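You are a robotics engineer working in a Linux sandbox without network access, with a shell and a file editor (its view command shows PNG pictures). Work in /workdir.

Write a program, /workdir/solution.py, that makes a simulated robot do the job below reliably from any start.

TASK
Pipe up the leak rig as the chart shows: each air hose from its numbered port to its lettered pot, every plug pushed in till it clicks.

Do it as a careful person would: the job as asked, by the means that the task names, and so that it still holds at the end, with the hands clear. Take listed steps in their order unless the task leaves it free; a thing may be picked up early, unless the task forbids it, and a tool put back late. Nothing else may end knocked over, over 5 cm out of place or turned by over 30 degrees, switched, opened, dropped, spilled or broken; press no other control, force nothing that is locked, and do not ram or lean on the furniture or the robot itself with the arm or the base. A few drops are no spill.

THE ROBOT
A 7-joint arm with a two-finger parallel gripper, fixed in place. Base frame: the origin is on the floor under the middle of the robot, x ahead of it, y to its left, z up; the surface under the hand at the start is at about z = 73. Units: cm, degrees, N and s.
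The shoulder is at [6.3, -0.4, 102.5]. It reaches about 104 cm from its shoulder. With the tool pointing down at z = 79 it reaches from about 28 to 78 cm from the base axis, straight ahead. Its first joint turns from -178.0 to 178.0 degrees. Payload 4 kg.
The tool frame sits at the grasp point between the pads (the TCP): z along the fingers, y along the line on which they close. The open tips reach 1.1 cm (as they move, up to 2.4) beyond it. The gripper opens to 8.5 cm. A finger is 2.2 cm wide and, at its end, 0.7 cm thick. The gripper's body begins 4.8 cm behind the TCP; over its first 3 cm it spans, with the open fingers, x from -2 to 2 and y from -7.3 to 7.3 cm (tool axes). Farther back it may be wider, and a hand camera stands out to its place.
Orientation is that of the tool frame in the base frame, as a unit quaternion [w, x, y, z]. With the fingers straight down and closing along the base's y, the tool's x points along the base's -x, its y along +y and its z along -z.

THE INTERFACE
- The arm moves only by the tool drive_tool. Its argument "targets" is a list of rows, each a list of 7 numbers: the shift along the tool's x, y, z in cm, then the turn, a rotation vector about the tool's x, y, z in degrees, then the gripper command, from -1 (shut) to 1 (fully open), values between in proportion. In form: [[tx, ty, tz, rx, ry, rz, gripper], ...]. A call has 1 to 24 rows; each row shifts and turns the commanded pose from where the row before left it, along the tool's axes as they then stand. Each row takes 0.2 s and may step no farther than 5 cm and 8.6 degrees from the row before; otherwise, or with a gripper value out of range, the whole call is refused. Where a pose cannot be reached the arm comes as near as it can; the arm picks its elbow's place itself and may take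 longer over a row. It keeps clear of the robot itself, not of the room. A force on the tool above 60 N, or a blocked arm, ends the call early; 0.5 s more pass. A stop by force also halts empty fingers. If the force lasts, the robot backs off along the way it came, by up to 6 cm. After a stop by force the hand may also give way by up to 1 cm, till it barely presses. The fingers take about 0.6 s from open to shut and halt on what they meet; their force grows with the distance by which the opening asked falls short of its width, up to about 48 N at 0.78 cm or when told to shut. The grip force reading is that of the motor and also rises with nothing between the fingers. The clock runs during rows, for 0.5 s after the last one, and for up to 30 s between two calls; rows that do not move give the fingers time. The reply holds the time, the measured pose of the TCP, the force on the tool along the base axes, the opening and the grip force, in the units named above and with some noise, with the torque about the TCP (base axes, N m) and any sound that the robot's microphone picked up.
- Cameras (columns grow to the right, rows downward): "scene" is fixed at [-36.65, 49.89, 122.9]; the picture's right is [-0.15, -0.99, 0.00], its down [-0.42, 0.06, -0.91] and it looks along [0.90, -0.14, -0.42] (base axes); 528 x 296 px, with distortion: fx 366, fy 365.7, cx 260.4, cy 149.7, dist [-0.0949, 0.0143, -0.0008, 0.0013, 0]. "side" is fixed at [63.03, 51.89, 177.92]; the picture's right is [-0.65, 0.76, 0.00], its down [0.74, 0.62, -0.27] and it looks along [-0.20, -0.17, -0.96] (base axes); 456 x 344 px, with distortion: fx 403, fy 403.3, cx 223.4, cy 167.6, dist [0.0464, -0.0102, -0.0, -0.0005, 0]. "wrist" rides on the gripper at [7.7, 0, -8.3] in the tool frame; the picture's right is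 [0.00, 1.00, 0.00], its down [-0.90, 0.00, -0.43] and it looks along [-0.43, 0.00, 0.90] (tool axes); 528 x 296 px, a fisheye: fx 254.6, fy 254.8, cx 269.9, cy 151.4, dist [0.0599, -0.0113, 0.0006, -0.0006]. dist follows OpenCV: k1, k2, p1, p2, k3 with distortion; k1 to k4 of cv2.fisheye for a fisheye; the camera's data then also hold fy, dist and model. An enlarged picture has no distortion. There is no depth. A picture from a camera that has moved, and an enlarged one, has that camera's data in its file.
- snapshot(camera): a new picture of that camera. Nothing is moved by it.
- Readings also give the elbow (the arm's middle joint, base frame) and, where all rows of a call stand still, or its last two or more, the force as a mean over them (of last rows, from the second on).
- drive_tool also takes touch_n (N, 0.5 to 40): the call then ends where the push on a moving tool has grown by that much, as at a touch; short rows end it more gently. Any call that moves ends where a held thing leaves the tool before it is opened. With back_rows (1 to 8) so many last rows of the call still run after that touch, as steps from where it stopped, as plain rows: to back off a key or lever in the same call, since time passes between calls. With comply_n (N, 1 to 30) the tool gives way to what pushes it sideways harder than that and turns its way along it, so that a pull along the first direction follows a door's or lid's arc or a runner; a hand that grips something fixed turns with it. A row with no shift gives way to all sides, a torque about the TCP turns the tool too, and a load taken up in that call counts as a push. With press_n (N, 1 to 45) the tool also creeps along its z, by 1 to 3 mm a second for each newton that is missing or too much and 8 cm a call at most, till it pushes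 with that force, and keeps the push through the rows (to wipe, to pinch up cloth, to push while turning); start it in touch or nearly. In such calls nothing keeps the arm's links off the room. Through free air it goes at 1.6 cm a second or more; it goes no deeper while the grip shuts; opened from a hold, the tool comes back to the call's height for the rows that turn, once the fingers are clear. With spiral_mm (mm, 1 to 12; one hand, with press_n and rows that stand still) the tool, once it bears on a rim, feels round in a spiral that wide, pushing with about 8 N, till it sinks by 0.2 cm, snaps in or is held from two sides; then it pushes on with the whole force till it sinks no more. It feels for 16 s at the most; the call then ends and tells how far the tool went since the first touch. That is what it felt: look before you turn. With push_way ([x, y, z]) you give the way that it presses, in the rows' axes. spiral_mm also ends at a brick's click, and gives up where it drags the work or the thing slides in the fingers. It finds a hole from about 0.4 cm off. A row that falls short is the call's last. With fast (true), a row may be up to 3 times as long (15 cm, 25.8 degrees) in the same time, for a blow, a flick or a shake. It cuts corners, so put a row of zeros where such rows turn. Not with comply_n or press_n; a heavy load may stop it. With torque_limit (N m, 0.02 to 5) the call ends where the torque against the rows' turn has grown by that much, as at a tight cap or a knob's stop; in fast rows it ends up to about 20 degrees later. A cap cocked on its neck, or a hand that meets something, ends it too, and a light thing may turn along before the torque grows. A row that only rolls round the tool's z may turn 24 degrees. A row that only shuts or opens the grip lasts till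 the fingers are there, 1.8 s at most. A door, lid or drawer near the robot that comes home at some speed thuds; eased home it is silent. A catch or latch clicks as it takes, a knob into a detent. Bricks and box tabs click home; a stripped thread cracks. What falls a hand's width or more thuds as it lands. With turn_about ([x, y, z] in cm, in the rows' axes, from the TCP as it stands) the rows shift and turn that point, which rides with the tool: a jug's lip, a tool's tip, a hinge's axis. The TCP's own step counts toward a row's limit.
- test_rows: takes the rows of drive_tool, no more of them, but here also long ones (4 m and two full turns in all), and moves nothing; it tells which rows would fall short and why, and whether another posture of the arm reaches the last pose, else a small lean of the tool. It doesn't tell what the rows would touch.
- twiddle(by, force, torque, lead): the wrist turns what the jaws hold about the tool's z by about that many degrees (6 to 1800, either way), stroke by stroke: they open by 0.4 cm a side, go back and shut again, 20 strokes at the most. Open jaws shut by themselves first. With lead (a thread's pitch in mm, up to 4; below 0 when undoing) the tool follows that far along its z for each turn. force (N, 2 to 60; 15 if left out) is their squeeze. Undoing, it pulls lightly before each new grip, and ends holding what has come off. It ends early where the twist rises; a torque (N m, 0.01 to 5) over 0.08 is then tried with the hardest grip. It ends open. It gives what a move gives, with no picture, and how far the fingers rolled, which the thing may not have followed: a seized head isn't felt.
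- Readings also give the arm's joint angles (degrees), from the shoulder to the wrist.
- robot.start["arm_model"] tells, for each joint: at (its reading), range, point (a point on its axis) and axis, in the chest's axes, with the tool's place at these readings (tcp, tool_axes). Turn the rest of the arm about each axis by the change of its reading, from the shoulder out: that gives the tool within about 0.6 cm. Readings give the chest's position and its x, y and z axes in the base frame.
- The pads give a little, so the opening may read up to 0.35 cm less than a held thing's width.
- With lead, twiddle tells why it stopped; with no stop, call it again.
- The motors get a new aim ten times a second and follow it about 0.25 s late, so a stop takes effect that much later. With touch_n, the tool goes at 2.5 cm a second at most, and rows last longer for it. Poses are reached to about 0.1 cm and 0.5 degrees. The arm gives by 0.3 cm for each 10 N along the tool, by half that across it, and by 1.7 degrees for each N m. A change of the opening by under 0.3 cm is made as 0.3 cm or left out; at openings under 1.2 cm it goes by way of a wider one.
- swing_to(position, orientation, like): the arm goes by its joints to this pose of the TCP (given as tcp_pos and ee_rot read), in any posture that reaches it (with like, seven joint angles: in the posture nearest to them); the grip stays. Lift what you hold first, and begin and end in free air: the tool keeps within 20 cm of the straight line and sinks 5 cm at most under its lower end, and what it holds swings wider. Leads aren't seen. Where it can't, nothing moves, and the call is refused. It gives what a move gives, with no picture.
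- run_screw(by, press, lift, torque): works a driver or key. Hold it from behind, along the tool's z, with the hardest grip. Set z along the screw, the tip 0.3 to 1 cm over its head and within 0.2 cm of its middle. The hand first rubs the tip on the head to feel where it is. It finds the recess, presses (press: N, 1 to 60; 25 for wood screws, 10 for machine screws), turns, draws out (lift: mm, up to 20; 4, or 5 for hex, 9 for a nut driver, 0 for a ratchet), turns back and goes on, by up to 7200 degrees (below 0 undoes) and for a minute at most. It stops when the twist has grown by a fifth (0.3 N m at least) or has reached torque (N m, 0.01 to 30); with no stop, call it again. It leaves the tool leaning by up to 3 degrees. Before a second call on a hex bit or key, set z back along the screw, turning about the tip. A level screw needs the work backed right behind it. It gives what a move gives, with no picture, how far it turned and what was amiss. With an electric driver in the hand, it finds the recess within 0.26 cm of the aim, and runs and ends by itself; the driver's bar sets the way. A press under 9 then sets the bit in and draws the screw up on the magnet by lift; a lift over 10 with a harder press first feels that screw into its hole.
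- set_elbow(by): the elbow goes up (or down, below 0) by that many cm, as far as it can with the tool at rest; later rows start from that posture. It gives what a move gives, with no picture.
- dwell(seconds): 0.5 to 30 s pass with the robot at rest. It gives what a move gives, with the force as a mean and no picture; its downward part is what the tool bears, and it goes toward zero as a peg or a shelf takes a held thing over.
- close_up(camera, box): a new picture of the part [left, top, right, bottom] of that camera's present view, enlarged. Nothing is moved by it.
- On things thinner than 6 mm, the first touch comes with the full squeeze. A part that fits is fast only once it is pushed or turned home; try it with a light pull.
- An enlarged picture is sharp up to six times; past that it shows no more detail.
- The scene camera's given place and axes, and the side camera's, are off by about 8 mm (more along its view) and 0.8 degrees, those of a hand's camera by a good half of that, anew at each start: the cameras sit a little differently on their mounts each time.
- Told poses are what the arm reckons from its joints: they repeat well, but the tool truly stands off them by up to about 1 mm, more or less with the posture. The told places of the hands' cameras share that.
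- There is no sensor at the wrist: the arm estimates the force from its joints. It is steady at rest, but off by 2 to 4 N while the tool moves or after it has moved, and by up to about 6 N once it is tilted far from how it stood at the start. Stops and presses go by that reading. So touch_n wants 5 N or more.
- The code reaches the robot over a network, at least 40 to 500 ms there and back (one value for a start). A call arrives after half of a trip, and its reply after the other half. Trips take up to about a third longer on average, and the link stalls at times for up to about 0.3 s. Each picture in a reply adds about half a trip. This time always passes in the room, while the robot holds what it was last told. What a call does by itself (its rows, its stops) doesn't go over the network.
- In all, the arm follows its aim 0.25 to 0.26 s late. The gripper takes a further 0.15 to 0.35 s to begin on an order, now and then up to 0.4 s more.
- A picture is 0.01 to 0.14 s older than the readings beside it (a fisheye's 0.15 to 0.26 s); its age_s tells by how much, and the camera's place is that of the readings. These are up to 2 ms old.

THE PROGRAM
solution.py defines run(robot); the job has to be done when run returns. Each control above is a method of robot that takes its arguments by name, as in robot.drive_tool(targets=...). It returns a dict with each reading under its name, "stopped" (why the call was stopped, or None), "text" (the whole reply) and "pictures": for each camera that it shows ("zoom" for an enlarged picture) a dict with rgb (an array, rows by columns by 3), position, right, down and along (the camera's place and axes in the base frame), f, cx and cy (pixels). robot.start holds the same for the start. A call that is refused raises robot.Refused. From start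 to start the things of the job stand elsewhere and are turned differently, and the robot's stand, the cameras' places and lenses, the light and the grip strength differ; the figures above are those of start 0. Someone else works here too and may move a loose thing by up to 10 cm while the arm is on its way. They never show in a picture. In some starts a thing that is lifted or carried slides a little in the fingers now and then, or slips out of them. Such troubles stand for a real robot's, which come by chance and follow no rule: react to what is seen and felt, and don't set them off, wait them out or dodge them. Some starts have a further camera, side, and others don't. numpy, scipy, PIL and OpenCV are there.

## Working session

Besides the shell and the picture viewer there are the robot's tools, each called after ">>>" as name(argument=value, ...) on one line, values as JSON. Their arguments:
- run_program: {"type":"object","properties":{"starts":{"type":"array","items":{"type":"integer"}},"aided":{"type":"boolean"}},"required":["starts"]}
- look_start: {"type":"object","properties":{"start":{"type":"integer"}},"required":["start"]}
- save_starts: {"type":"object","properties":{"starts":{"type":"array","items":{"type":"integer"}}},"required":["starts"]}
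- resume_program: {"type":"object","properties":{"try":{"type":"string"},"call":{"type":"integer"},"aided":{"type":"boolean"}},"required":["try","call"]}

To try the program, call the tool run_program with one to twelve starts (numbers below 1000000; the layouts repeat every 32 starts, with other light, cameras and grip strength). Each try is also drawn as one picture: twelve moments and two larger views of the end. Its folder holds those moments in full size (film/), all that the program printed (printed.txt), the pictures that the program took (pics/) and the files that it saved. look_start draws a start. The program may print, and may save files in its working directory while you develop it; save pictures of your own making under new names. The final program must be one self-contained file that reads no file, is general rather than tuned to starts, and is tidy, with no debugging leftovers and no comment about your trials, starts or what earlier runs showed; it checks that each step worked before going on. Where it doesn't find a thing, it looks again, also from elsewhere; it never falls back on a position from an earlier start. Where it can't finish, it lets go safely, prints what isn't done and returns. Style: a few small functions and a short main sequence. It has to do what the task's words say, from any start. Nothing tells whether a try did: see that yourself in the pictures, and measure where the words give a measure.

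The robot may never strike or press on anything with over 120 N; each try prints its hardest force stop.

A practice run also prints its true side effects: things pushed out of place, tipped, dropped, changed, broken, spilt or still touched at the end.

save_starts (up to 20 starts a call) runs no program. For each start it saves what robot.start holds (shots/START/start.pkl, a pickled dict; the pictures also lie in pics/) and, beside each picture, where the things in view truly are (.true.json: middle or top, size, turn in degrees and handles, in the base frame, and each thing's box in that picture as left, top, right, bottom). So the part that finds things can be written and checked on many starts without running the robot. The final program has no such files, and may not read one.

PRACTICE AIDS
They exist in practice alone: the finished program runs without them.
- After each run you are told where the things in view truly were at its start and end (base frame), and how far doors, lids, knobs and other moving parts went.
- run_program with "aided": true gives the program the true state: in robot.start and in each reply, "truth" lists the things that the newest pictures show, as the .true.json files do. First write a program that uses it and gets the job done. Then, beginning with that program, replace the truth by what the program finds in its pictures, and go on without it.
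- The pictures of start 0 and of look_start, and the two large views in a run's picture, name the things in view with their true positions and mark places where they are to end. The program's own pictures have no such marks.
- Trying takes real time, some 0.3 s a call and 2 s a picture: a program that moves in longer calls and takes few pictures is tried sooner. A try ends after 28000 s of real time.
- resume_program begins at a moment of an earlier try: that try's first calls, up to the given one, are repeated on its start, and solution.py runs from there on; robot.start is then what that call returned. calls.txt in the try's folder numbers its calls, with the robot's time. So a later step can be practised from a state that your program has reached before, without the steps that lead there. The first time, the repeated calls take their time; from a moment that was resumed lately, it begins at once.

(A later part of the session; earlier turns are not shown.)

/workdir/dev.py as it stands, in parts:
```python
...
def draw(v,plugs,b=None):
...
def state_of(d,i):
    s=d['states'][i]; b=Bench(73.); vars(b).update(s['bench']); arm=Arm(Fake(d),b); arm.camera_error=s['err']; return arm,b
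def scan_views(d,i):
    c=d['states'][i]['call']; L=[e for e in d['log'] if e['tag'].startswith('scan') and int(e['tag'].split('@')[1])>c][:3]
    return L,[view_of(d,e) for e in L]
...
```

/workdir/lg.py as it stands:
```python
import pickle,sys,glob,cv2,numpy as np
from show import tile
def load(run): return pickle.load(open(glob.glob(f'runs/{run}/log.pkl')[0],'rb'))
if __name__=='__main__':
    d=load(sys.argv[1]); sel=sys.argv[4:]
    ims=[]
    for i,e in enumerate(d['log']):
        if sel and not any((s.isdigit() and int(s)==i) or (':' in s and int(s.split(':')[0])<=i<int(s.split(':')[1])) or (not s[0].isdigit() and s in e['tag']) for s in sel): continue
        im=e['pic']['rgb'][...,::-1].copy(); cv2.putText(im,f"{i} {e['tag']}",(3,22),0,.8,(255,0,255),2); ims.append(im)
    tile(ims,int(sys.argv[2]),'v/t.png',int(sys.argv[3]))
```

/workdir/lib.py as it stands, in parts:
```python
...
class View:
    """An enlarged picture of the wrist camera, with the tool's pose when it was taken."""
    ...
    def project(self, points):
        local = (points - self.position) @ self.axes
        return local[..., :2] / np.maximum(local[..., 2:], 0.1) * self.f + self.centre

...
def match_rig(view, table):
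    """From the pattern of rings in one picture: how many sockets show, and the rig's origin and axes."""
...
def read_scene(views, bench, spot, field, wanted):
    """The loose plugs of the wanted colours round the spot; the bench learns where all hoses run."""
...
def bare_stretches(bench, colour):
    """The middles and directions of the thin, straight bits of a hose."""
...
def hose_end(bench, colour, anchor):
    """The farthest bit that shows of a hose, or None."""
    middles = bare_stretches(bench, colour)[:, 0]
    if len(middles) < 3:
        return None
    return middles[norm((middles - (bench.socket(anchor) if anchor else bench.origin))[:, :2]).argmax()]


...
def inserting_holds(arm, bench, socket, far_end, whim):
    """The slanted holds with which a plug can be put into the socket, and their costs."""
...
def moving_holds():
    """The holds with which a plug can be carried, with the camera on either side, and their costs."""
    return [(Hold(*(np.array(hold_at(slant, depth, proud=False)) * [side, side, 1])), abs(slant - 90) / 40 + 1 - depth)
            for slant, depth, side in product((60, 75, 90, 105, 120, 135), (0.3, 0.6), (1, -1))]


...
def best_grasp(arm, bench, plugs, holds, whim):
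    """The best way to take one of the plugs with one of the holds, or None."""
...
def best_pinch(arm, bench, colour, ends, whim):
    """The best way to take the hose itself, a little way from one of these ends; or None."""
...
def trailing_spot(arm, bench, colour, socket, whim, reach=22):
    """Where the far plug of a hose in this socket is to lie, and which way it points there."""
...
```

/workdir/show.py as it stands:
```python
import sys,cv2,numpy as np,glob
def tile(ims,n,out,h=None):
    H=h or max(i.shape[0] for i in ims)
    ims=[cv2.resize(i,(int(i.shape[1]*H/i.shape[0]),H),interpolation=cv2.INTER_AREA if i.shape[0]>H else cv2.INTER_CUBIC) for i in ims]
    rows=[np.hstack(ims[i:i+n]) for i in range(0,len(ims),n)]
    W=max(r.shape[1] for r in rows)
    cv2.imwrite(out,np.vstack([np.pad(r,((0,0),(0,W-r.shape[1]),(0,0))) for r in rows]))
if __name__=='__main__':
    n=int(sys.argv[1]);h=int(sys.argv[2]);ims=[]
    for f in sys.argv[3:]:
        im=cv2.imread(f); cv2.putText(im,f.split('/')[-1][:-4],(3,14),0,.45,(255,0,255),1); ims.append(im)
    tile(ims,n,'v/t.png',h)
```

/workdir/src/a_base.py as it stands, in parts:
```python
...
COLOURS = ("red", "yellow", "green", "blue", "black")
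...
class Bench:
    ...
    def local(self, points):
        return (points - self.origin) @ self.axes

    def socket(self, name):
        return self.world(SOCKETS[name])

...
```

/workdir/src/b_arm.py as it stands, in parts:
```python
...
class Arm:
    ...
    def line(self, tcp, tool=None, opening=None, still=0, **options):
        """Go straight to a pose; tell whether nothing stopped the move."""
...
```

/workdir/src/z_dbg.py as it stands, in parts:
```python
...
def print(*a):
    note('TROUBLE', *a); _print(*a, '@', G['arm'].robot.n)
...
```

```bash
cd /workdir && cat > t9.py <<'E'
from dev import *
def show(g): return g and (round(float(np.degrees(np.arctan2(*g.hold.axis[::2])))), g.opening, round(float(g.tool[2, 1]), 2), round(float(g.cost), 1), b.local(g.plug.centre).round(1))
for f in sorted(glob.glob('runs/0[12][0-9]_*/log.pkl')):
    d=load(f.split('/')[1])
    try: print(f.split('/')[1],[int(match_rig(View(e['pic'],e['tcp'],e['tool'],e['width']),73.)[0]) for e in d['log'] if e['tag'].startswith('find_rig')],end='; ')
    except Exception as e: pass
print()
ims=[]
for r,st in (('026_start5',4),('026_start9',9),('026_start9',21),('026_start1',15),('026_start14',0),('026_start10',3)):
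    d=load(r); arm,b=state_of(d,st); b.tried=[]; col,s,anchor=d['states'][st]['args'][:3]; L,V=scan_views(d,st); arm.q=L[-1]['q']; w=np.zeros(3)
    last=b.last_seen[col]; spot=(2*last+b.socket(anchor))/3 if anchor else last
    P=read_scene(V,b,spot,18,[col]); far=b.socket(anchor) if anchor else trailing_spot(arm,b,col,s,w)[0]
    g=best_grasp(arm,b,P,inserting_holds(arm,b,s,far,w),w); t=time.time(); p=best_pinch(arm,b,col,[x.centre for x in P],w); t=time.time()-t
    print(r,st,col,show(g),'| fetch',show(best_grasp(arm,b,P,moving_holds(),w)),'| drag',show(p),round(t,1),'end',b.local(hose_end(b,col,anchor)))
    im=draw(V[0],P)
    for c in COLOURS:
        for m,a in bare_stretches(b,c): cv2.line(im,*[tuple(V[0].project(m+k*.5*a).astype(int)) for k in(-1,1)],(255,0,255) if c==col else (0,255,255),2)
    if p: cv2.circle(im,tuple(V[0].project(p.plug.centre).astype(int)),14,(0,0,255),2)
    ims.append(im)
tile(ims,3,'v/t.png',560)
E
python3 t9.py
```

```text
015_start9 []; 016_start127 []; 016_start14 []; 016_start18 []; 016_start3 []; 016_start42 []; 016_start5 []; 016_start53 []; 016_start90 []; 017_start0 [10]; 018_start0 [10]; 018_start5 [10]; 019_start0 []; 020_start0 []; 021_start0 []; 022_start0 []; 023_start0 []; 024_start0 []; 025_start0 []; 026_start1 [0, 0, 10]; 026_start10 [10]; 026_start14 [10]; 026_start2 [8]; 026_start21 [0, 10]; 026_start3 [8]; 026_start5 [10]; 026_start9 [8]; 027_start2 [8]; Traceback (most recent call last):
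  File "/workdir/t9.py", line 14, in <module>
    print(r,st,col,show(g),'| fetch',show(best_grasp(arm,b,P,moving_holds(),w)),'| drag',show(p),round(t,1),'end',b.local(hose_end(b,col,anchor)))
                                                                                                                  ~~~~~~~^^^^^^^^^^^^^^^^^^^^^^^^
  File "/workdir/lib.py", line 240, in local
    return (points - self.origin) @ self.axes
            ~~~~~~~^~~~~~~~~~~~~
TypeError: unsupported operand type(s) for -: 'NoneType' and 'float'
```

View /workdir/v/t.png

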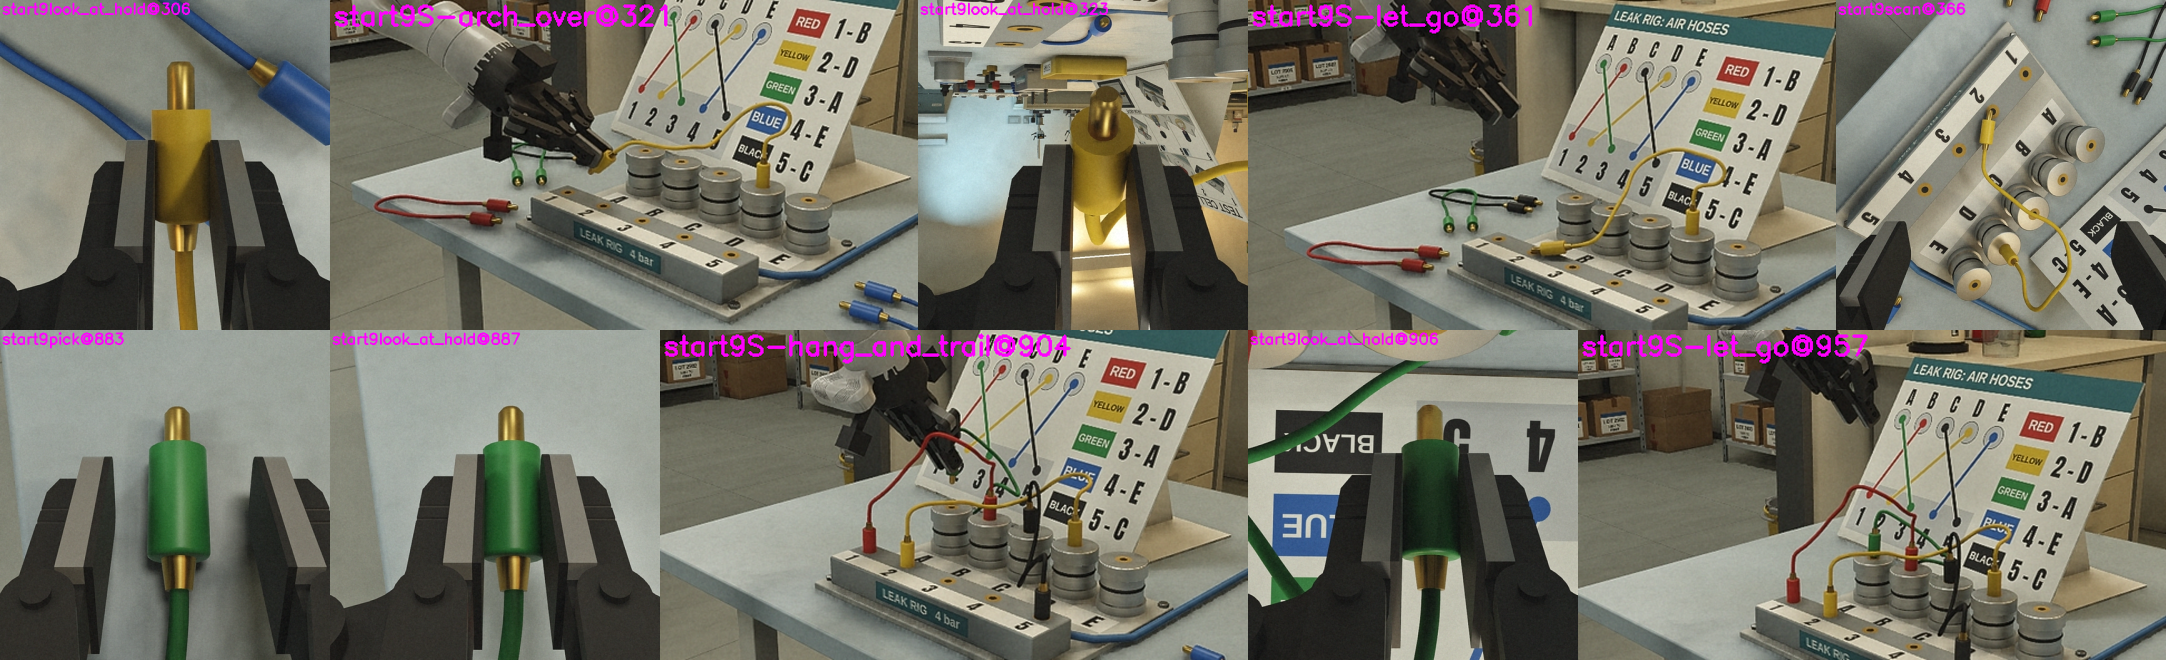

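```bash
cd /workdir && ls && wc -l src/*.py lib.py && cat t9.py
```

```text
ax.py
build.sh
cal1.py
chk_cal.py
chk_col.py
chk_plan.py
chk_plug.py
close.pkl
d.sh
dev.py
e1.py
e2.py
e3.py
e4.py
e5.py
e6.py
e7.py
ed.py
feas.py
full.py
g1.py
g2.py
geo.py
k1.py
kin.py
lg.py
lib.py
lib0.py
lib1.py
m2.py
mkres.py
mont.py
old
pics
pushes.py
runs
shape.py
shape2.py
shots
show.py
solution.py
src
start0
t1.py
t2.py
t3.py
t5.py
t6.py
t7.py
t8.py
t9.py
tcarry.py
tcarry2.py
tplan.py
v
v1.py
   280 src/a_base.py
   187 src/b_arm.py
   467 src/c_see.py
   171 src/d_plan.py
   332 src/e_act.py
    18 src/t_e1.py
    12 src/t_e2.py
    20 src/t_e3.py
     8 src/t_film.py
     3 src/t_one.py
     1 src/t_p.py
     1 src/t_res.py
    33 src/t_survey.py
    75 src/z_dbg.py
  1425 lib.py
  3033 total
from dev import *
def show(g): return g and (round(float(np.degrees(np.arctan2(*g.hold.axis[::2])))), g.opening, round(float(g.tool[2, 1]), 2), round(float(g.cost), 1), b.local(g.plug.centre).round(1))
for f in sorted(glob.glob('runs/0[12][0-9]_*/log.pkl')):
    d=load(f.split('/')[1])
    try: print(f.split('/')[1],[int(match_rig(View(e['pic'],e['tcp'],e['tool'],e['width']),73.)[0]) for e in d['log'] if e['tag'].startswith('find_rig')],end='; ')
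    except Exception as e: pass
print()
ims=[]
for r,st in (('026_start5',4),('026_start9',9),('026_start9',21),('026_start1',15),('026_start14',0),('026_start10',3)):
    d=load(r); arm,b=state_of(d,st); b.tried=[]; col,s,anchor=d['states'][st]['args'][:3]; L,V=scan_views(d,st); arm.q=L[-1]['q']; w=np.zeros(3)
    last=b.last_seen[col]; spot=(2*last+b.socket(anchor))/3 if anchor else last
    P=read_scene(V,b,spot,18,[col]); far=b.socket(anchor) if anchor else trailing_spot(arm,b,col,s,w)[0]
    g=best_grasp(arm,b,P,inserting_holds(arm,b,s,far,w),w); t=time.time(); p=best_pinch(arm,b,col,[x.centre for x in P],w); t=time.time()-t
    print(r,st,col,show(g),'| fetch',show(best_grasp(arm,b,P,moving_holds(),w)),'| drag',show(p),round(t,1),'end',b.local(hose_end(b,col,anchor)))
    im=draw(V[0],P)
    for c in COLOURS:
        for m,a in bare_stretches(b,c): cv2.line(im,*[tuple(V[0].project(m+k*.5*a).astype(int)) for k in(-1,1)],(255,0,255) if c==col else (0,255,255),2)
    if p: cv2.circle(im,tuple(V[0].project(p.plug.centre).astype(int)),14,(0,0,255),2)
    ims.append(im)
tile(ims,3,'v/t.png',560)
```

```bash
cd /workdir && cat src/a_base.py src/b_arm.py
```

```text
"""Pipe up the leak rig as its chart shows, using the wrist camera.  Units: cm, degrees, N."""
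from collections import namedtuple
from contextlib import suppress
from functools import cached_property
from itertools import product

import cv2
import numpy as np
from scipy.linalg import block_diag
from scipy.optimize import least_squares
from scipy.sparse.csgraph import connected_components
from scipy.spatial import ConvexHull, cKDTree
from scipy.spatial.transform import Rotation

UP = np.array([0.0, 0.0, 1.0])
COLOURS = ("red", "yellow", "green", "blue", "black")

# The rig, in its own frame: origin on the table under port 3, x along the ports, y toward the pots.
SOCKETS = {name: np.array([6.0 * (i - 2), y, z])
           for names, y, z in (("12345", 0.0, 4.05), ("ABCDE", 13.0, 6.05)) for i, name in enumerate(names)}
# Its solid parts stand on the table: x, y, half length, half width, rounding, height.
RIG_PARTS = [(0, 6, 15.7, 10.9, 0, 0.8), (0, -1, 14, 2.8, 0, 4.05), (14.7, 5, 1.2, 3, 0.4, 2.6),
             (16.5, 27, 0, 20, 0.45, 1.0),
             *[(x, y, 0, 0, 0.7, 1.4) for x in (-14.5, 14.5) for y in (-3.8, 15.8)],
             *[(*SOCKETS[pot][:2], 0, 0, 2.5, 6.05) for pot in "ABCDE"]]

# The chart's board, in its own frame: origin at the middle of its foot, x along it, y up its slope.
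CHART_LEAN, CHART_HALF, CHART_TOP, CHART_DEPTH = 30.0, 21.0, 30.6, 19.3
CHART_DOTS = {name: (-17.6 + 4.825 * i, y)
              for names, y in (("12345", 8.2), ("ABCDE", 20.6)) for i, name in enumerate(names)}

# A plug, along its axis from its middle toward its nose.
TIP, FRONT, BACK, TAIL = 2.3, 1.1, -1.6, -2.3
BARREL_RADIUS, NOSE_RADIUS, HOSE_RADIUS = 0.75, 0.33, 0.22
SEATED_HEIGHT = 4.4   # over its socket, with the stiff foot of its hose

CAMERA_AT, CAMERA_TILT = np.array([7.7, 0.0, -8.3]), 25.5
FULL_OPENING = 8.5
MAST = np.array([-7.5, 19.5])   # a part of the robot's own stand
FINGER_CORNERS = np.array([[-1.1, 0, 2.35], [1.1, 0, 2.35]])   # when shut on a plug

Plug = namedtuple("Plug", "colour centre axis quality")
Hold = namedtuple("Hold", "centre axis")   # a plug's pose in the tool frame
Grasp = namedtuple("Grasp", "plug hold opening out tool q cost")
Insertion = namedtuple("Insertion", "lean q cost")


class Trouble(Exception):
    """A step did not work."""


# ---------------------------------------------------------------- geometry

def norm(v):
    return np.linalg.norm(v, axis=-1)


def unit(v):
    return v / np.maximum(norm(v), 1e-9)[..., None]


def across(v, axis):
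    """The part of v at right angles to a unit axis."""
    return v - axis * np.sum(v * axis, axis=-1, keepdims=True)


def frame(z, x):
    """Axes (as columns) with the given z, and x as near to the given one as can be."""
    z = unit(z)
    z, x = np.broadcast_arrays(z, unit(across(x, z)))
    return np.stack([x, np.cross(z, x), z], axis=-1)


def heading(degrees):
    angle = np.radians(degrees)
    return np.stack([np.cos(angle), np.sin(angle), np.zeros_like(angle)], axis=-1)


def bearing(v):
    return np.degrees(np.arctan2(v[..., 1], v[..., 0]))


def turn(rotvec):
    """The rotation matrix of a rotation vector in degrees."""
    return Rotation.from_rotvec(rotvec, degrees=True).as_matrix()


def turn_between(start, goal):
    """The rotation vector, in degrees about the axes of start, that leads to goal."""
    return Rotation.from_matrix(start.T @ goal).as_rotvec(degrees=True)


def grid(*ranges):
    """All combinations of the given values, one to a row."""
    return np.stack(np.meshgrid(*ranges, indexing="ij"), axis=-1).reshape(-1, len(ranges)).astype(float)


def bend(path, errors):
    """Shift a path of postures smoothly, with its ends fixed, till their errors are small."""
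    start, each = path[1:-1], np.eye(len(path))[:, 1:-1]
    ties = np.kron(np.vstack([0.1 * np.diff(each, axis=0), 0.03 * each]), np.eye(7))

    def shifted(shift):
        return start + shift.reshape(start.shape)

    def slopes(shift):
        nudged = np.stack([errors(shifted(shift) + nudge) for nudge in 0.1 * np.eye(8, 7)], axis=-1)
        return np.vstack([block_diag(*(nudged[..., :7] - nudged[..., 7:]) / 0.1), ties])
    fit = least_squares(lambda shift: np.append(errors(shifted(shift)), ties @ shift), np.zeros(start.size), slopes,
                        x_scale=40, ftol=1e-3, max_nfev=50)
    return np.vstack([path[0], shifted(fit.x), path[-1]])


def hand_spheres(opening):
    """The hand as spheres (x, y, z, radius) in the tool frame."""
    y = opening / 2
    half = [*[(x, y + 0.33, z, 0.33) for x in (-0.78, 0, 0.78) for z in (2.02, 1.2, 0.4, -0.4, -1.1)],
            *[(x, y + 0.85, z, 0.5) for x in (-0.6, 0.6) for z in (1.3, 0.3, -0.7)],
            *[(x, y + out, -2.3, 1.0) for x in (-0.4, 0.4) for out in (1.0, 2.1)],
            (0, y / 2 + 1.3, -4.7, 1.7), (0, y / 2 + 3.4, -4.7, 1.7), (0, 1.6, -7.0, 2.0), (0, 4.7, -7.3, 2.0),
            (0, 2.3, -10, 2.3), (-4.2, 0.6, -9.7, 1.5), (-4.2, 0.6, -11.3, 1.5), (5.6, 2.6, -15.5, 2.4)]
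    middle = [(8.2, 0, -10, 2.0), (6, 0, -12.5, 1.6), (0, 0, -12.5, 3.9), (0, 0, -17, 4.4),
              (0, 0, -22, 4.6), (0, 0, -27, 5.0), (0, 0, -31, 5.5)]
    return np.vstack([half, np.array(half) * [1, -1, 1, 1], middle])


class Chain:
    """The arm's kinematics, for many postures at once."""

    SWIVELS = (-70, -50, -30, -15, 0, 15, 30, 50, 70)

    def __init__(self, start):
        model, chest = start["arm_model"], np.array(start["chest axes"]).T
        self.rest = np.array(model["at"])
        self.low, self.high = np.array(model["range"]).T
        self.points = np.array(model["point"]) @ chest.T + start["chest position"]
        self.axes = unit(np.array(model["axis"]) @ chest.T)
        self.tcp = chest @ model["tcp"] + start["chest position"]
        self.tool = chest @ np.array(model["tool_axes"]).T
        tcp, self.upright_tool, joints, axes = (value[0] for value in self.forward(np.zeros((1, 7))))
        self.shoulder = np.append(joints[0, :2], joints[1, 2])
        self.upper, self.fore, self.hand = np.diff([*joints[1::2, 2], tcp[2]])
        self.signs = np.sign(axes.sum(axis=1))

    def forward(self, q):
        """The TCP, the tool's axes, and each joint's point and axis."""
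        rotation, shift, joints, axes = np.tile(np.eye(3), (len(q), 1, 1)), 0.0, [], []
        for angle, point, axis in zip((q - self.rest).T, self.points, self.axes):
            joints.append(rotation @ point + shift)
            axes.append(rotation @ axis)
            rotation = rotation @ turn(np.outer(angle, axis))
            shift = joints[-1] - rotation @ point
        return rotation @ self.tcp + shift, rotation @ self.tool, np.stack(joints, 1), np.stack(axes, 1)

    def rough_postures(self, tcp, tool, swivel, flip):
        """The closed-form solution for an arm without sideways offsets."""
        reach = tcp - self.hand * tool[..., 2] - self.shoulder
        length, along = norm(reach), unit(reach)
        cosine = (self.upper ** 2 + length ** 2 - self.fore ** 2) / (2 * self.upper * length)
        cosine = np.clip(cosine, -0.999, 0.999)[:, None]
        out = np.einsum("nij,nj->ni", turn(along * swivel[:, None]), unit(across(UP, along)))
        upper = frame(along * cosine + out * np.sqrt(1 - cosine ** 2), -out)
        fore = np.einsum("nij,ni->nj", upper, reach) - self.upper * UP
        bend = np.degrees(np.arctan2(fore[:, 0], fore[:, 2]))
        wrist = (upper @ turn(np.outer(bend, [0, 1, 0]))).transpose(0, 2, 1) @ tool @ self.upright_tool.T

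        def angles(m, mirrored):
            sign = np.where(mirrored, -1.0, 1.0)
            return np.degrees([np.arctan2(sign * m[:, 1, 2], sign * m[:, 0, 2]),
                               sign * np.arccos(np.clip(m[:, 2, 2], -1, 1)),
                               np.arctan2(sign * m[:, 2, 1], -sign * m[:, 2, 0])]).T
        backward = np.sum(upper[:, :2, 2] * along[:, :2], axis=1) < 0
        return np.column_stack([angles(upper, backward), bend, angles(wrist, flip)]) * self.signs

    def refine(self, q, tcp, tool, pull=0.0, steps=4):
        """Newton steps that bring the tool to a pose, and the error that is left.

        With a pull, the joints stay near to where they began and the tool's direction gives way."""
        start, scale = q, 5 if pull else 30
        for _ in range(steps):
            at, axes_at, joints, axes = self.forward(q)
            rotation = Rotation.from_matrix(tool @ axes_at.transpose(0, 2, 1)).as_rotvec()
            error = np.hstack([(tcp - at) / scale, rotation])
            jacobian = np.concatenate([np.cross(axes, at[:, None] - joints) / scale, axes], axis=2)
            gram = jacobian @ jacobian.transpose(0, 2, 1) + (pull + 1e-3) * np.eye(7)
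            step = np.linalg.solve(gram, jacobian @ error[..., None] - pull * np.radians(q - start)[..., None])
            q = np.clip(q + np.degrees(step[..., 0]).clip(-12, 12), self.low + 3, self.high - 3)
        return q, norm(tcp - at) + 30 * norm(rotation)

    def stretch(self, tcp, tool):
        """How far the wrist is from the shoulder, as a share of the arm's length."""
        return norm(tcp - self.hand * tool[..., 2] - self.shoulder) / (self.upper + self.fore)

    def within_reach(self, tcp, tool):
        """The place nearest to this one for which the arm need not be quite straight."""
        reach = tcp - self.hand * tool[..., 2] - self.shoulder
        return tcp - reach * max(0, 1 - 0.975 / self.stretch(tcp, tool))

    def near_mast(self, q):
        """How far the upper arm, the forearm and the hand are within the room that the robot keeps round its mast."""
        tcp, _, joints, _ = self.forward(q)
        ends = np.concatenate([joints[:, 1::2], tcp[:, None]], axis=1)[..., :2]
        return np.clip([10, 14, 14] - norm(np.linspace(ends[:, :-1], ends[:, 1:], 9) - MAST).min(axis=0), 0, None)

    def postures(self, tcp, tool):
        """Postures that reach the poses: the pose's index, the joint angles and how awkward they are."""
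        index, swivel, flip = grid(range(len(tcp)), self.SWIVELS, (0, 1)).T
        index = index.astype(int)
        tcp, tool = tcp[index], tool[index]
        q = self.rough_postures(tcp, tool, swivel, flip > 0)
        q, error = self.refine(q, tcp, tool)
        room = np.minimum(q - self.low, self.high - q)
        room[:, 3] = np.minimum(q[:, 3] - 12, room[:, 3])
        awkward = (np.sum(np.clip(1 - room / 25, 0, 1) ** 2, axis=1) * 3 + (swivel / 70) ** 2
                   + np.clip(1 - np.abs(q[:, 5]) / 25, 0, 1) + np.clip(np.abs(q[:, 4]) / 60 - 1.5, 0, 2)
                   + 0.6 * self.near_mast(q).max(axis=1))
        good = (error < 0.1) & (room.min(axis=1) > 4)
        return index[good], q[good], awkward[good]


# ---------------------------------------------------------------- what stands on the table

class Bench:
    """What is known of the rig, the chart and the hoses."""

    def __init__(self, table):
        self.origin, self.axes = UP * table, np.eye(3)
        self.found = False
        self.chart = None       # origin and axes of the board
        self.seated = {}        # socket name -> colour
        self.hoses = {}         # colour -> points seen on that hose
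        self.last_seen = {}     # colour -> where a loose plug of it was
        self.tried = []         # where plugs were reached for since the last click
        self.edges = None       # half planes round the part of the table that is known

    def world(self, points):
        return np.asarray(points, float) @ self.axes.T + self.origin

    def local(self, points):
        return (points - self.origin) @ self.axes

    def socket(self, name):
        return self.world(SOCKETS[name])

    def inland(self, points):
        """How far the points are within the part of the table that is known."""
        return -(points[..., :2] @ self.edges[:, :2].T + self.edges[:, 2]).max(axis=-1)

    def distance(self, points, table=True):
        """How far the points are from the table, the rig, the seated plugs and the chart."""
        x, y, z = np.moveaxis(self.local(points).astype(np.float32), -1, 0)
        nearest = z if table else np.inf
        plugs = [(*SOCKETS[name][:2], 0, 0, BARREL_RADIUS, SOCKETS[name][2] + SEATED_HEIGHT) for name in self.seated]
        for px, py, half_x, half_y, rounding, top in (RIG_PARTS if self.found else []) + plugs:
            out_x, out_y = np.abs(x - px) - half_x, np.abs(y - py) - half_y
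            side = np.hypot(out_x.clip(0), out_y.clip(0)) + np.maximum(out_x, out_y).clip(None, 0) - rounding
            gap = np.hypot(side.clip(0), (z - top).clip(0)) + np.maximum(side, z - top).clip(None, 0)
            nearest = np.minimum(nearest, gap)
        top = CHART_TOP * np.cos(np.radians(CHART_LEAN))
        if self.chart is None:
            return np.minimum(nearest, z - top)
        offset, axes = points - self.chart[0], self.chart[1]
        behind = offset @ np.cross(UP, axes[:, 0])
        faces = [offset @ axes[:, 2], np.abs(offset @ axes[:, 0]) - CHART_HALF, z - top, behind - CHART_DEPTH]
        return np.minimum(nearest, np.max(faces, axis=0) - 0.7)

    def brushing(self, centres, radii, soft):
        """How deep the spheres reach into the soft points, summed over the last axis."""
        if not len(soft):
            return np.zeros(centres.shape[:-2])
        gap = cKDTree(soft).query(centres, distance_upper_bound=radii.max() + 1)[0]
        return np.clip(radii - gap, 0, 1.5).sum(axis=-1)

    def soft(self, without=None):
        return np.vstack([np.empty((0, 3)), *[points for colour, points in self.hoses.items() if colour != without]])


def placed(spheres, tcp, tool):
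    """The centres of tool-frame spheres at each of the poses."""
    return spheres[:, :3] @ np.swapaxes(tool, -1, -2) + tcp[..., None, :]


# ---------------------------------------------------------------- moving

class Arm:
    """Moves the robot, and keeps the pose and the opening last asked of it."""

    def __init__(self, robot, bench):
        self.robot, self.bench, self.chain = robot, bench, Chain(robot.start)
        self.opening = min(robot.start["grip_width"], FULL_OPENING)
        self.camera_error = np.zeros(6)
        self.heard, self.trail, self.gripped = "", [], FULL_OPENING
        self.take(robot.start)
        self.aim = self.tcp, self.tool

    def take(self, reply):
        self.reply = reply
        self.tcp, self.q = np.array(reply["tcp_pos"]), np.array(reply["joint angles"])
        self.tool = Rotation.from_quat(np.roll(reply["ee_rot"], -1)).as_matrix()
        self.force = np.array(reply.get("mean force", reply["force"]))
        self.width = reply["grip_width"]
        self.heard += str(reply.get("heard", ""))

    def holding(self):
        return abs(self.width - self.gripped) < 0.6 * self.gripped

    def line(self, tcp, tool=None, opening=None, still=0, **options):
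        """Go straight to a pose; tell whether nothing stopped the move."""
        start, start_tool = self.aim
        tool = start_tool if tool is None else tool
        self.opening = self.opening if opening is None else opening
        rotation, grip = turn_between(start_tool, tool), self.opening / FULL_OPENING * 2 - 1
        count = int(max(norm(tcp - start) / 1.5, norm(rotation) / 6)) + 1
        rows = [[*(tcp - start) @ start_tool @ turn(rotation * i / count) / count, *rotation / count, grip]
                for i in range(count)] + [[0, 0, 0, 0, 0, 0, grip]] * still
        for first in range(0, len(rows), 24):
            self.take(self.robot.drive_tool(targets=np.array(rows[first:first + 24], float).tolist(), **options))
            if self.reply["stopped"] or "out of reach" in self.reply["text"]:
                self.aim = self.tcp, self.tool
                return False
        self.aim = tcp, tool
        return True

    def grip(self, opening):
        self.line(self.aim[0], opening=opening, still=2)

    def swing(self, q, splits=2):
        """Go straight through joint space, in hops short enough for the robot to keep to that way."""
        count = int(np.abs(q - self.q).max() / 60) + 1
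        hops = np.linspace(self.q, q, count + 1)[1:]
        if self.room(hops).min() < -0.3:
            raise Trouble("the arm would touch something on its way")
        for hop, tcp, tool in zip(hops, *self.chain.forward(hops)[:2]):
            orientation = np.roll(Rotation.from_matrix(tool).as_quat(), 1)
            try:
                self.take(self.robot.swing_to(position=tcp.tolist(), orientation=orientation.tolist(),
                                              like=hop.tolist()))
            except self.robot.Refused as refusal:
                if splits:
                    self.swing((self.q + hop) / 2, splits - 1)
                    self.swing(hop, splits - 1)
                elif not self.line(tcp, tool) or norm(self.tcp - tcp) > 2:
                    raise Trouble(f"the arm can't go there: {refusal}") from refusal
            self.aim = (self.tcp, self.tool) if self.reply["stopped"] else (tcp, tool)
            if self.reply["stopped"]:
                raise Trouble(f"a swing was stopped: {self.reply['stopped']}")

    def spheres(self, q):
        """The hand and the forearm as spheres: their centres in each posture, and their radii."""
        tcp, tool, joints, _ = self.chain.forward(q)
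        hand = hand_spheres(max(self.opening, self.width))
        part = np.linspace(0, 0.8, 5)[:, None]
        forearm = joints[:, None, 3] * (1 - part) + joints[:, None, 5] * part
        return np.concatenate([placed(hand, tcp, tool), forearm], axis=1), np.append(hand[:, 3], [6.0] * len(part))

    def room(self, q, part=slice(None)):
        """How far the hand and the forearm, or a part of their spheres, are from solid things."""
        centres, radii = self.spheres(q)
        return (self.bench.distance(centres[:, part]) - radii[part]).min(axis=1)

    def hazard(self, q, margin):
        """A cost for coming within the margin of solid things, and lesser ones for hoses and the mast."""
        centres, radii = self.spheres(q)
        lack = np.clip(margin - (self.bench.distance(centres) - radii).min(axis=1), 0, None)
        brushed = self.bench.brushing(centres, radii + margin, self.bench.soft())
        return 20 * lack + 0.3 * brushed + self.chain.near_mast(q).max(axis=1)

    def effort(self, q, start=None):
        return norm((q - (self.q if start is None else start)) * [1.5, 1.5, 1, 1, 0.8, 0.8, 0.6]) / 100

    def travel(self, q):
        """Go to a posture through free air, by a detour if the straight way is not clear."""
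        def cost(vias):
            path = np.concatenate([np.linspace(self.q, vias, 14)[1:], np.linspace(vias, q, 14)[1:-1]])
            return self.hazard(path.reshape(-1, 7), 2.0).reshape(len(path), -1)
        vias = (self.q + q)[None] / 2
        allowed = self.hazard(np.array([self.q, q]), 2.0).max() + 0.2
        if cost(vias).max() > allowed:
            scatter = np.random.default_rng(0).normal(size=(200, 7)) * np.linspace(8, 40, 200)[:, None]
            vias = np.clip(vias + scatter, self.chain.low + 10, self.chain.high - 10)
            hazards = cost(vias)
            best = np.argmin(hazards.sum(axis=0) + self.effort(vias) + self.effort(vias, q))
            if hazards[:, best].max() > allowed + 20:
                raise Trouble("no clear way for the arm")
            self.swing(vias[best])
        self.swing(q)

    def best_posture(self, tcp, tool, costs=0.0, margin=2.0):
        """Of several poses, the index of the easiest one to go to, its posture and its cost; or None."""
        tcp, tool = np.reshape(tcp, (-1, 3)), np.reshape(tool, (-1, 3, 3))
        index, q, awkward = self.chain.postures(tcp, tool)
        if not len(q):
            return None
        hazard = self.hazard(q, margin) if margin else 100.0 * (self.room(q, slice(-8, None)) < 1)
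        total = np.broadcast_to(costs, len(tcp))[index] + awkward + self.effort(q) + hazard
        total[hazard > 20] = np.inf
        best = np.argmin(total)
        return (index[best], q[best], total[best]) if np.isfinite(total[best]) else None

    def carrying_path(self, hold, places, shares, goal):
        """Postures that take the held plug through the places while they turn, by those shares, into the goal."""
        knots, steps = np.arange(len(places) + 1), np.linspace(0, len(places), 4 * len(places) + 1)
        corners = np.vstack([self.tcp + self.tool @ hold.centre, places])
        way = np.array([np.interp(steps, knots, line) for line in corners.T]).T[1:-1]
        blend = self.q + np.outer(np.interp(steps, knots, [0, *shares]), goal - self.q)
        upright = self.chain.forward(blend[1:-1])[1].transpose(0, 2, 1)

        def errors(q):
            (tcp, tool, _, _), (centres, radii) = self.chain.forward(q), self.spheres(q)
            return np.hstack([tcp + tool @ hold.centre - way, 5 * Rotation.from_matrix(tool @ upright).as_rotvec(),
                              0.7 * (q - q.clip(self.chain.low + 9, self.chain.high - 9)), self.chain.near_mast(q),
                              2 * norm(np.clip(1.5 + radii - self.bench.distance(centres), 0, None))[:, None]])
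        path = bend(blend, errors)
        note("  carry", "miss", norm(errors(path[1:-1])[:, :3]).max().round(1), "room", self.room(path[1:-1]).min().round(1), "mast", self.chain.near_mast(path).max().round(1), "jump", np.abs(np.diff(path, axis=0)).max().round())
        if self.room(path[1:-1]).min() < 0.3 or norm(errors(path[1:-1])[:, :3]).max() > 5:
            raise Trouble("no clear way to carry the plug")
        return path

    def carry(self, *way):
        """Follow the carrying path, minding the grip and the pull of the hose."""
        path, at_rest = self.carrying_path(*way), self.force
        for i in range(1, len(path)):
            if i % 2 == 0 or np.abs(path[i + 1] - self.q).max() > 35:
                self.trail.append(self.q)
                self.swing(path[i])
                if not self.holding():
                    raise Trouble("the plug slipped out of the fingers")
                if norm(self.force - at_rest) > 16:
                    raise Trouble("the hose caught on something")

    def picture(self, box):
        self.take(self.robot.dwell(seconds=0.7))
        zoom = self.robot.close_up(camera="wrist", box=[float(edge) for edge in box])["pictures"]["zoom"]
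        return View(zoom, self.tcp, self.tool, self.width).corrected(self.camera_error)

    def picture_at(self, point, field):
        """A picture of the field (a radius) round a point near the fingers."""
        lens = self.robot.start["pictures"]["wrist"]
        local = ((point - self.tcp) @ self.tool - CAMERA_AT) @ turn([0, -CAMERA_TILT, 0])
        middle = [lens["cx"], lens["cy"]] + lens["f"] * np.arctan2([local[1], -local[0]], local[2])
        half = lens["f"] * np.arctan2(field, norm(local))
        middle = np.clip(middle, half, np.array(lens["rgb"].shape[1::-1]) - half - 1)
        return self.picture([*(middle - half), *(middle + half)])

    def look(self, target, direction, distance, field, roll=None):
        """A picture of the field (a radius) round the target, from about that direction; or None."""
        swerves = np.vstack([np.zeros(3), heading(np.arange(0, 360, 60)) * 0.2])
        choice = grid(np.arange(0, 360, 30), range(len(swerves)), (0, 7, 14))
        along = unit(unit(direction) + swerves[choice[:, 1].astype(int)])
        tool = frame(along, heading(choice[:, 0])) @ turn([0, CAMERA_TILT, 0])
        tcp = target - along * (distance + choice[:, 2:]) - tool @ CAMERA_AT
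        costs = 2.0 * (choice[:, 1] > 0) + choice[:, 2] / 4
        if roll is not None:
            costs = costs + 4 * (1 - heading(choice[:, 0]) @ heading(roll))
        for _ in range(3):
            best = self.best_posture(tcp, tool, costs, margin=3.0)
            if best is None:
                break
            try:
                self.travel(best[1])
            except Trouble:
                costs[np.abs(choice[:, 0] - choice[best[0], 0]) < 45] = np.inf
                continue
            lens = self.robot.start["pictures"]["wrist"]
            half = min(135, lens["f"] * np.arctan2(field, distance + choice[best[0], 2]))
            return self.picture([lens["cx"] - half, lens["cy"] - half, lens["cx"] + half, lens["cy"] + half])
        return None
```

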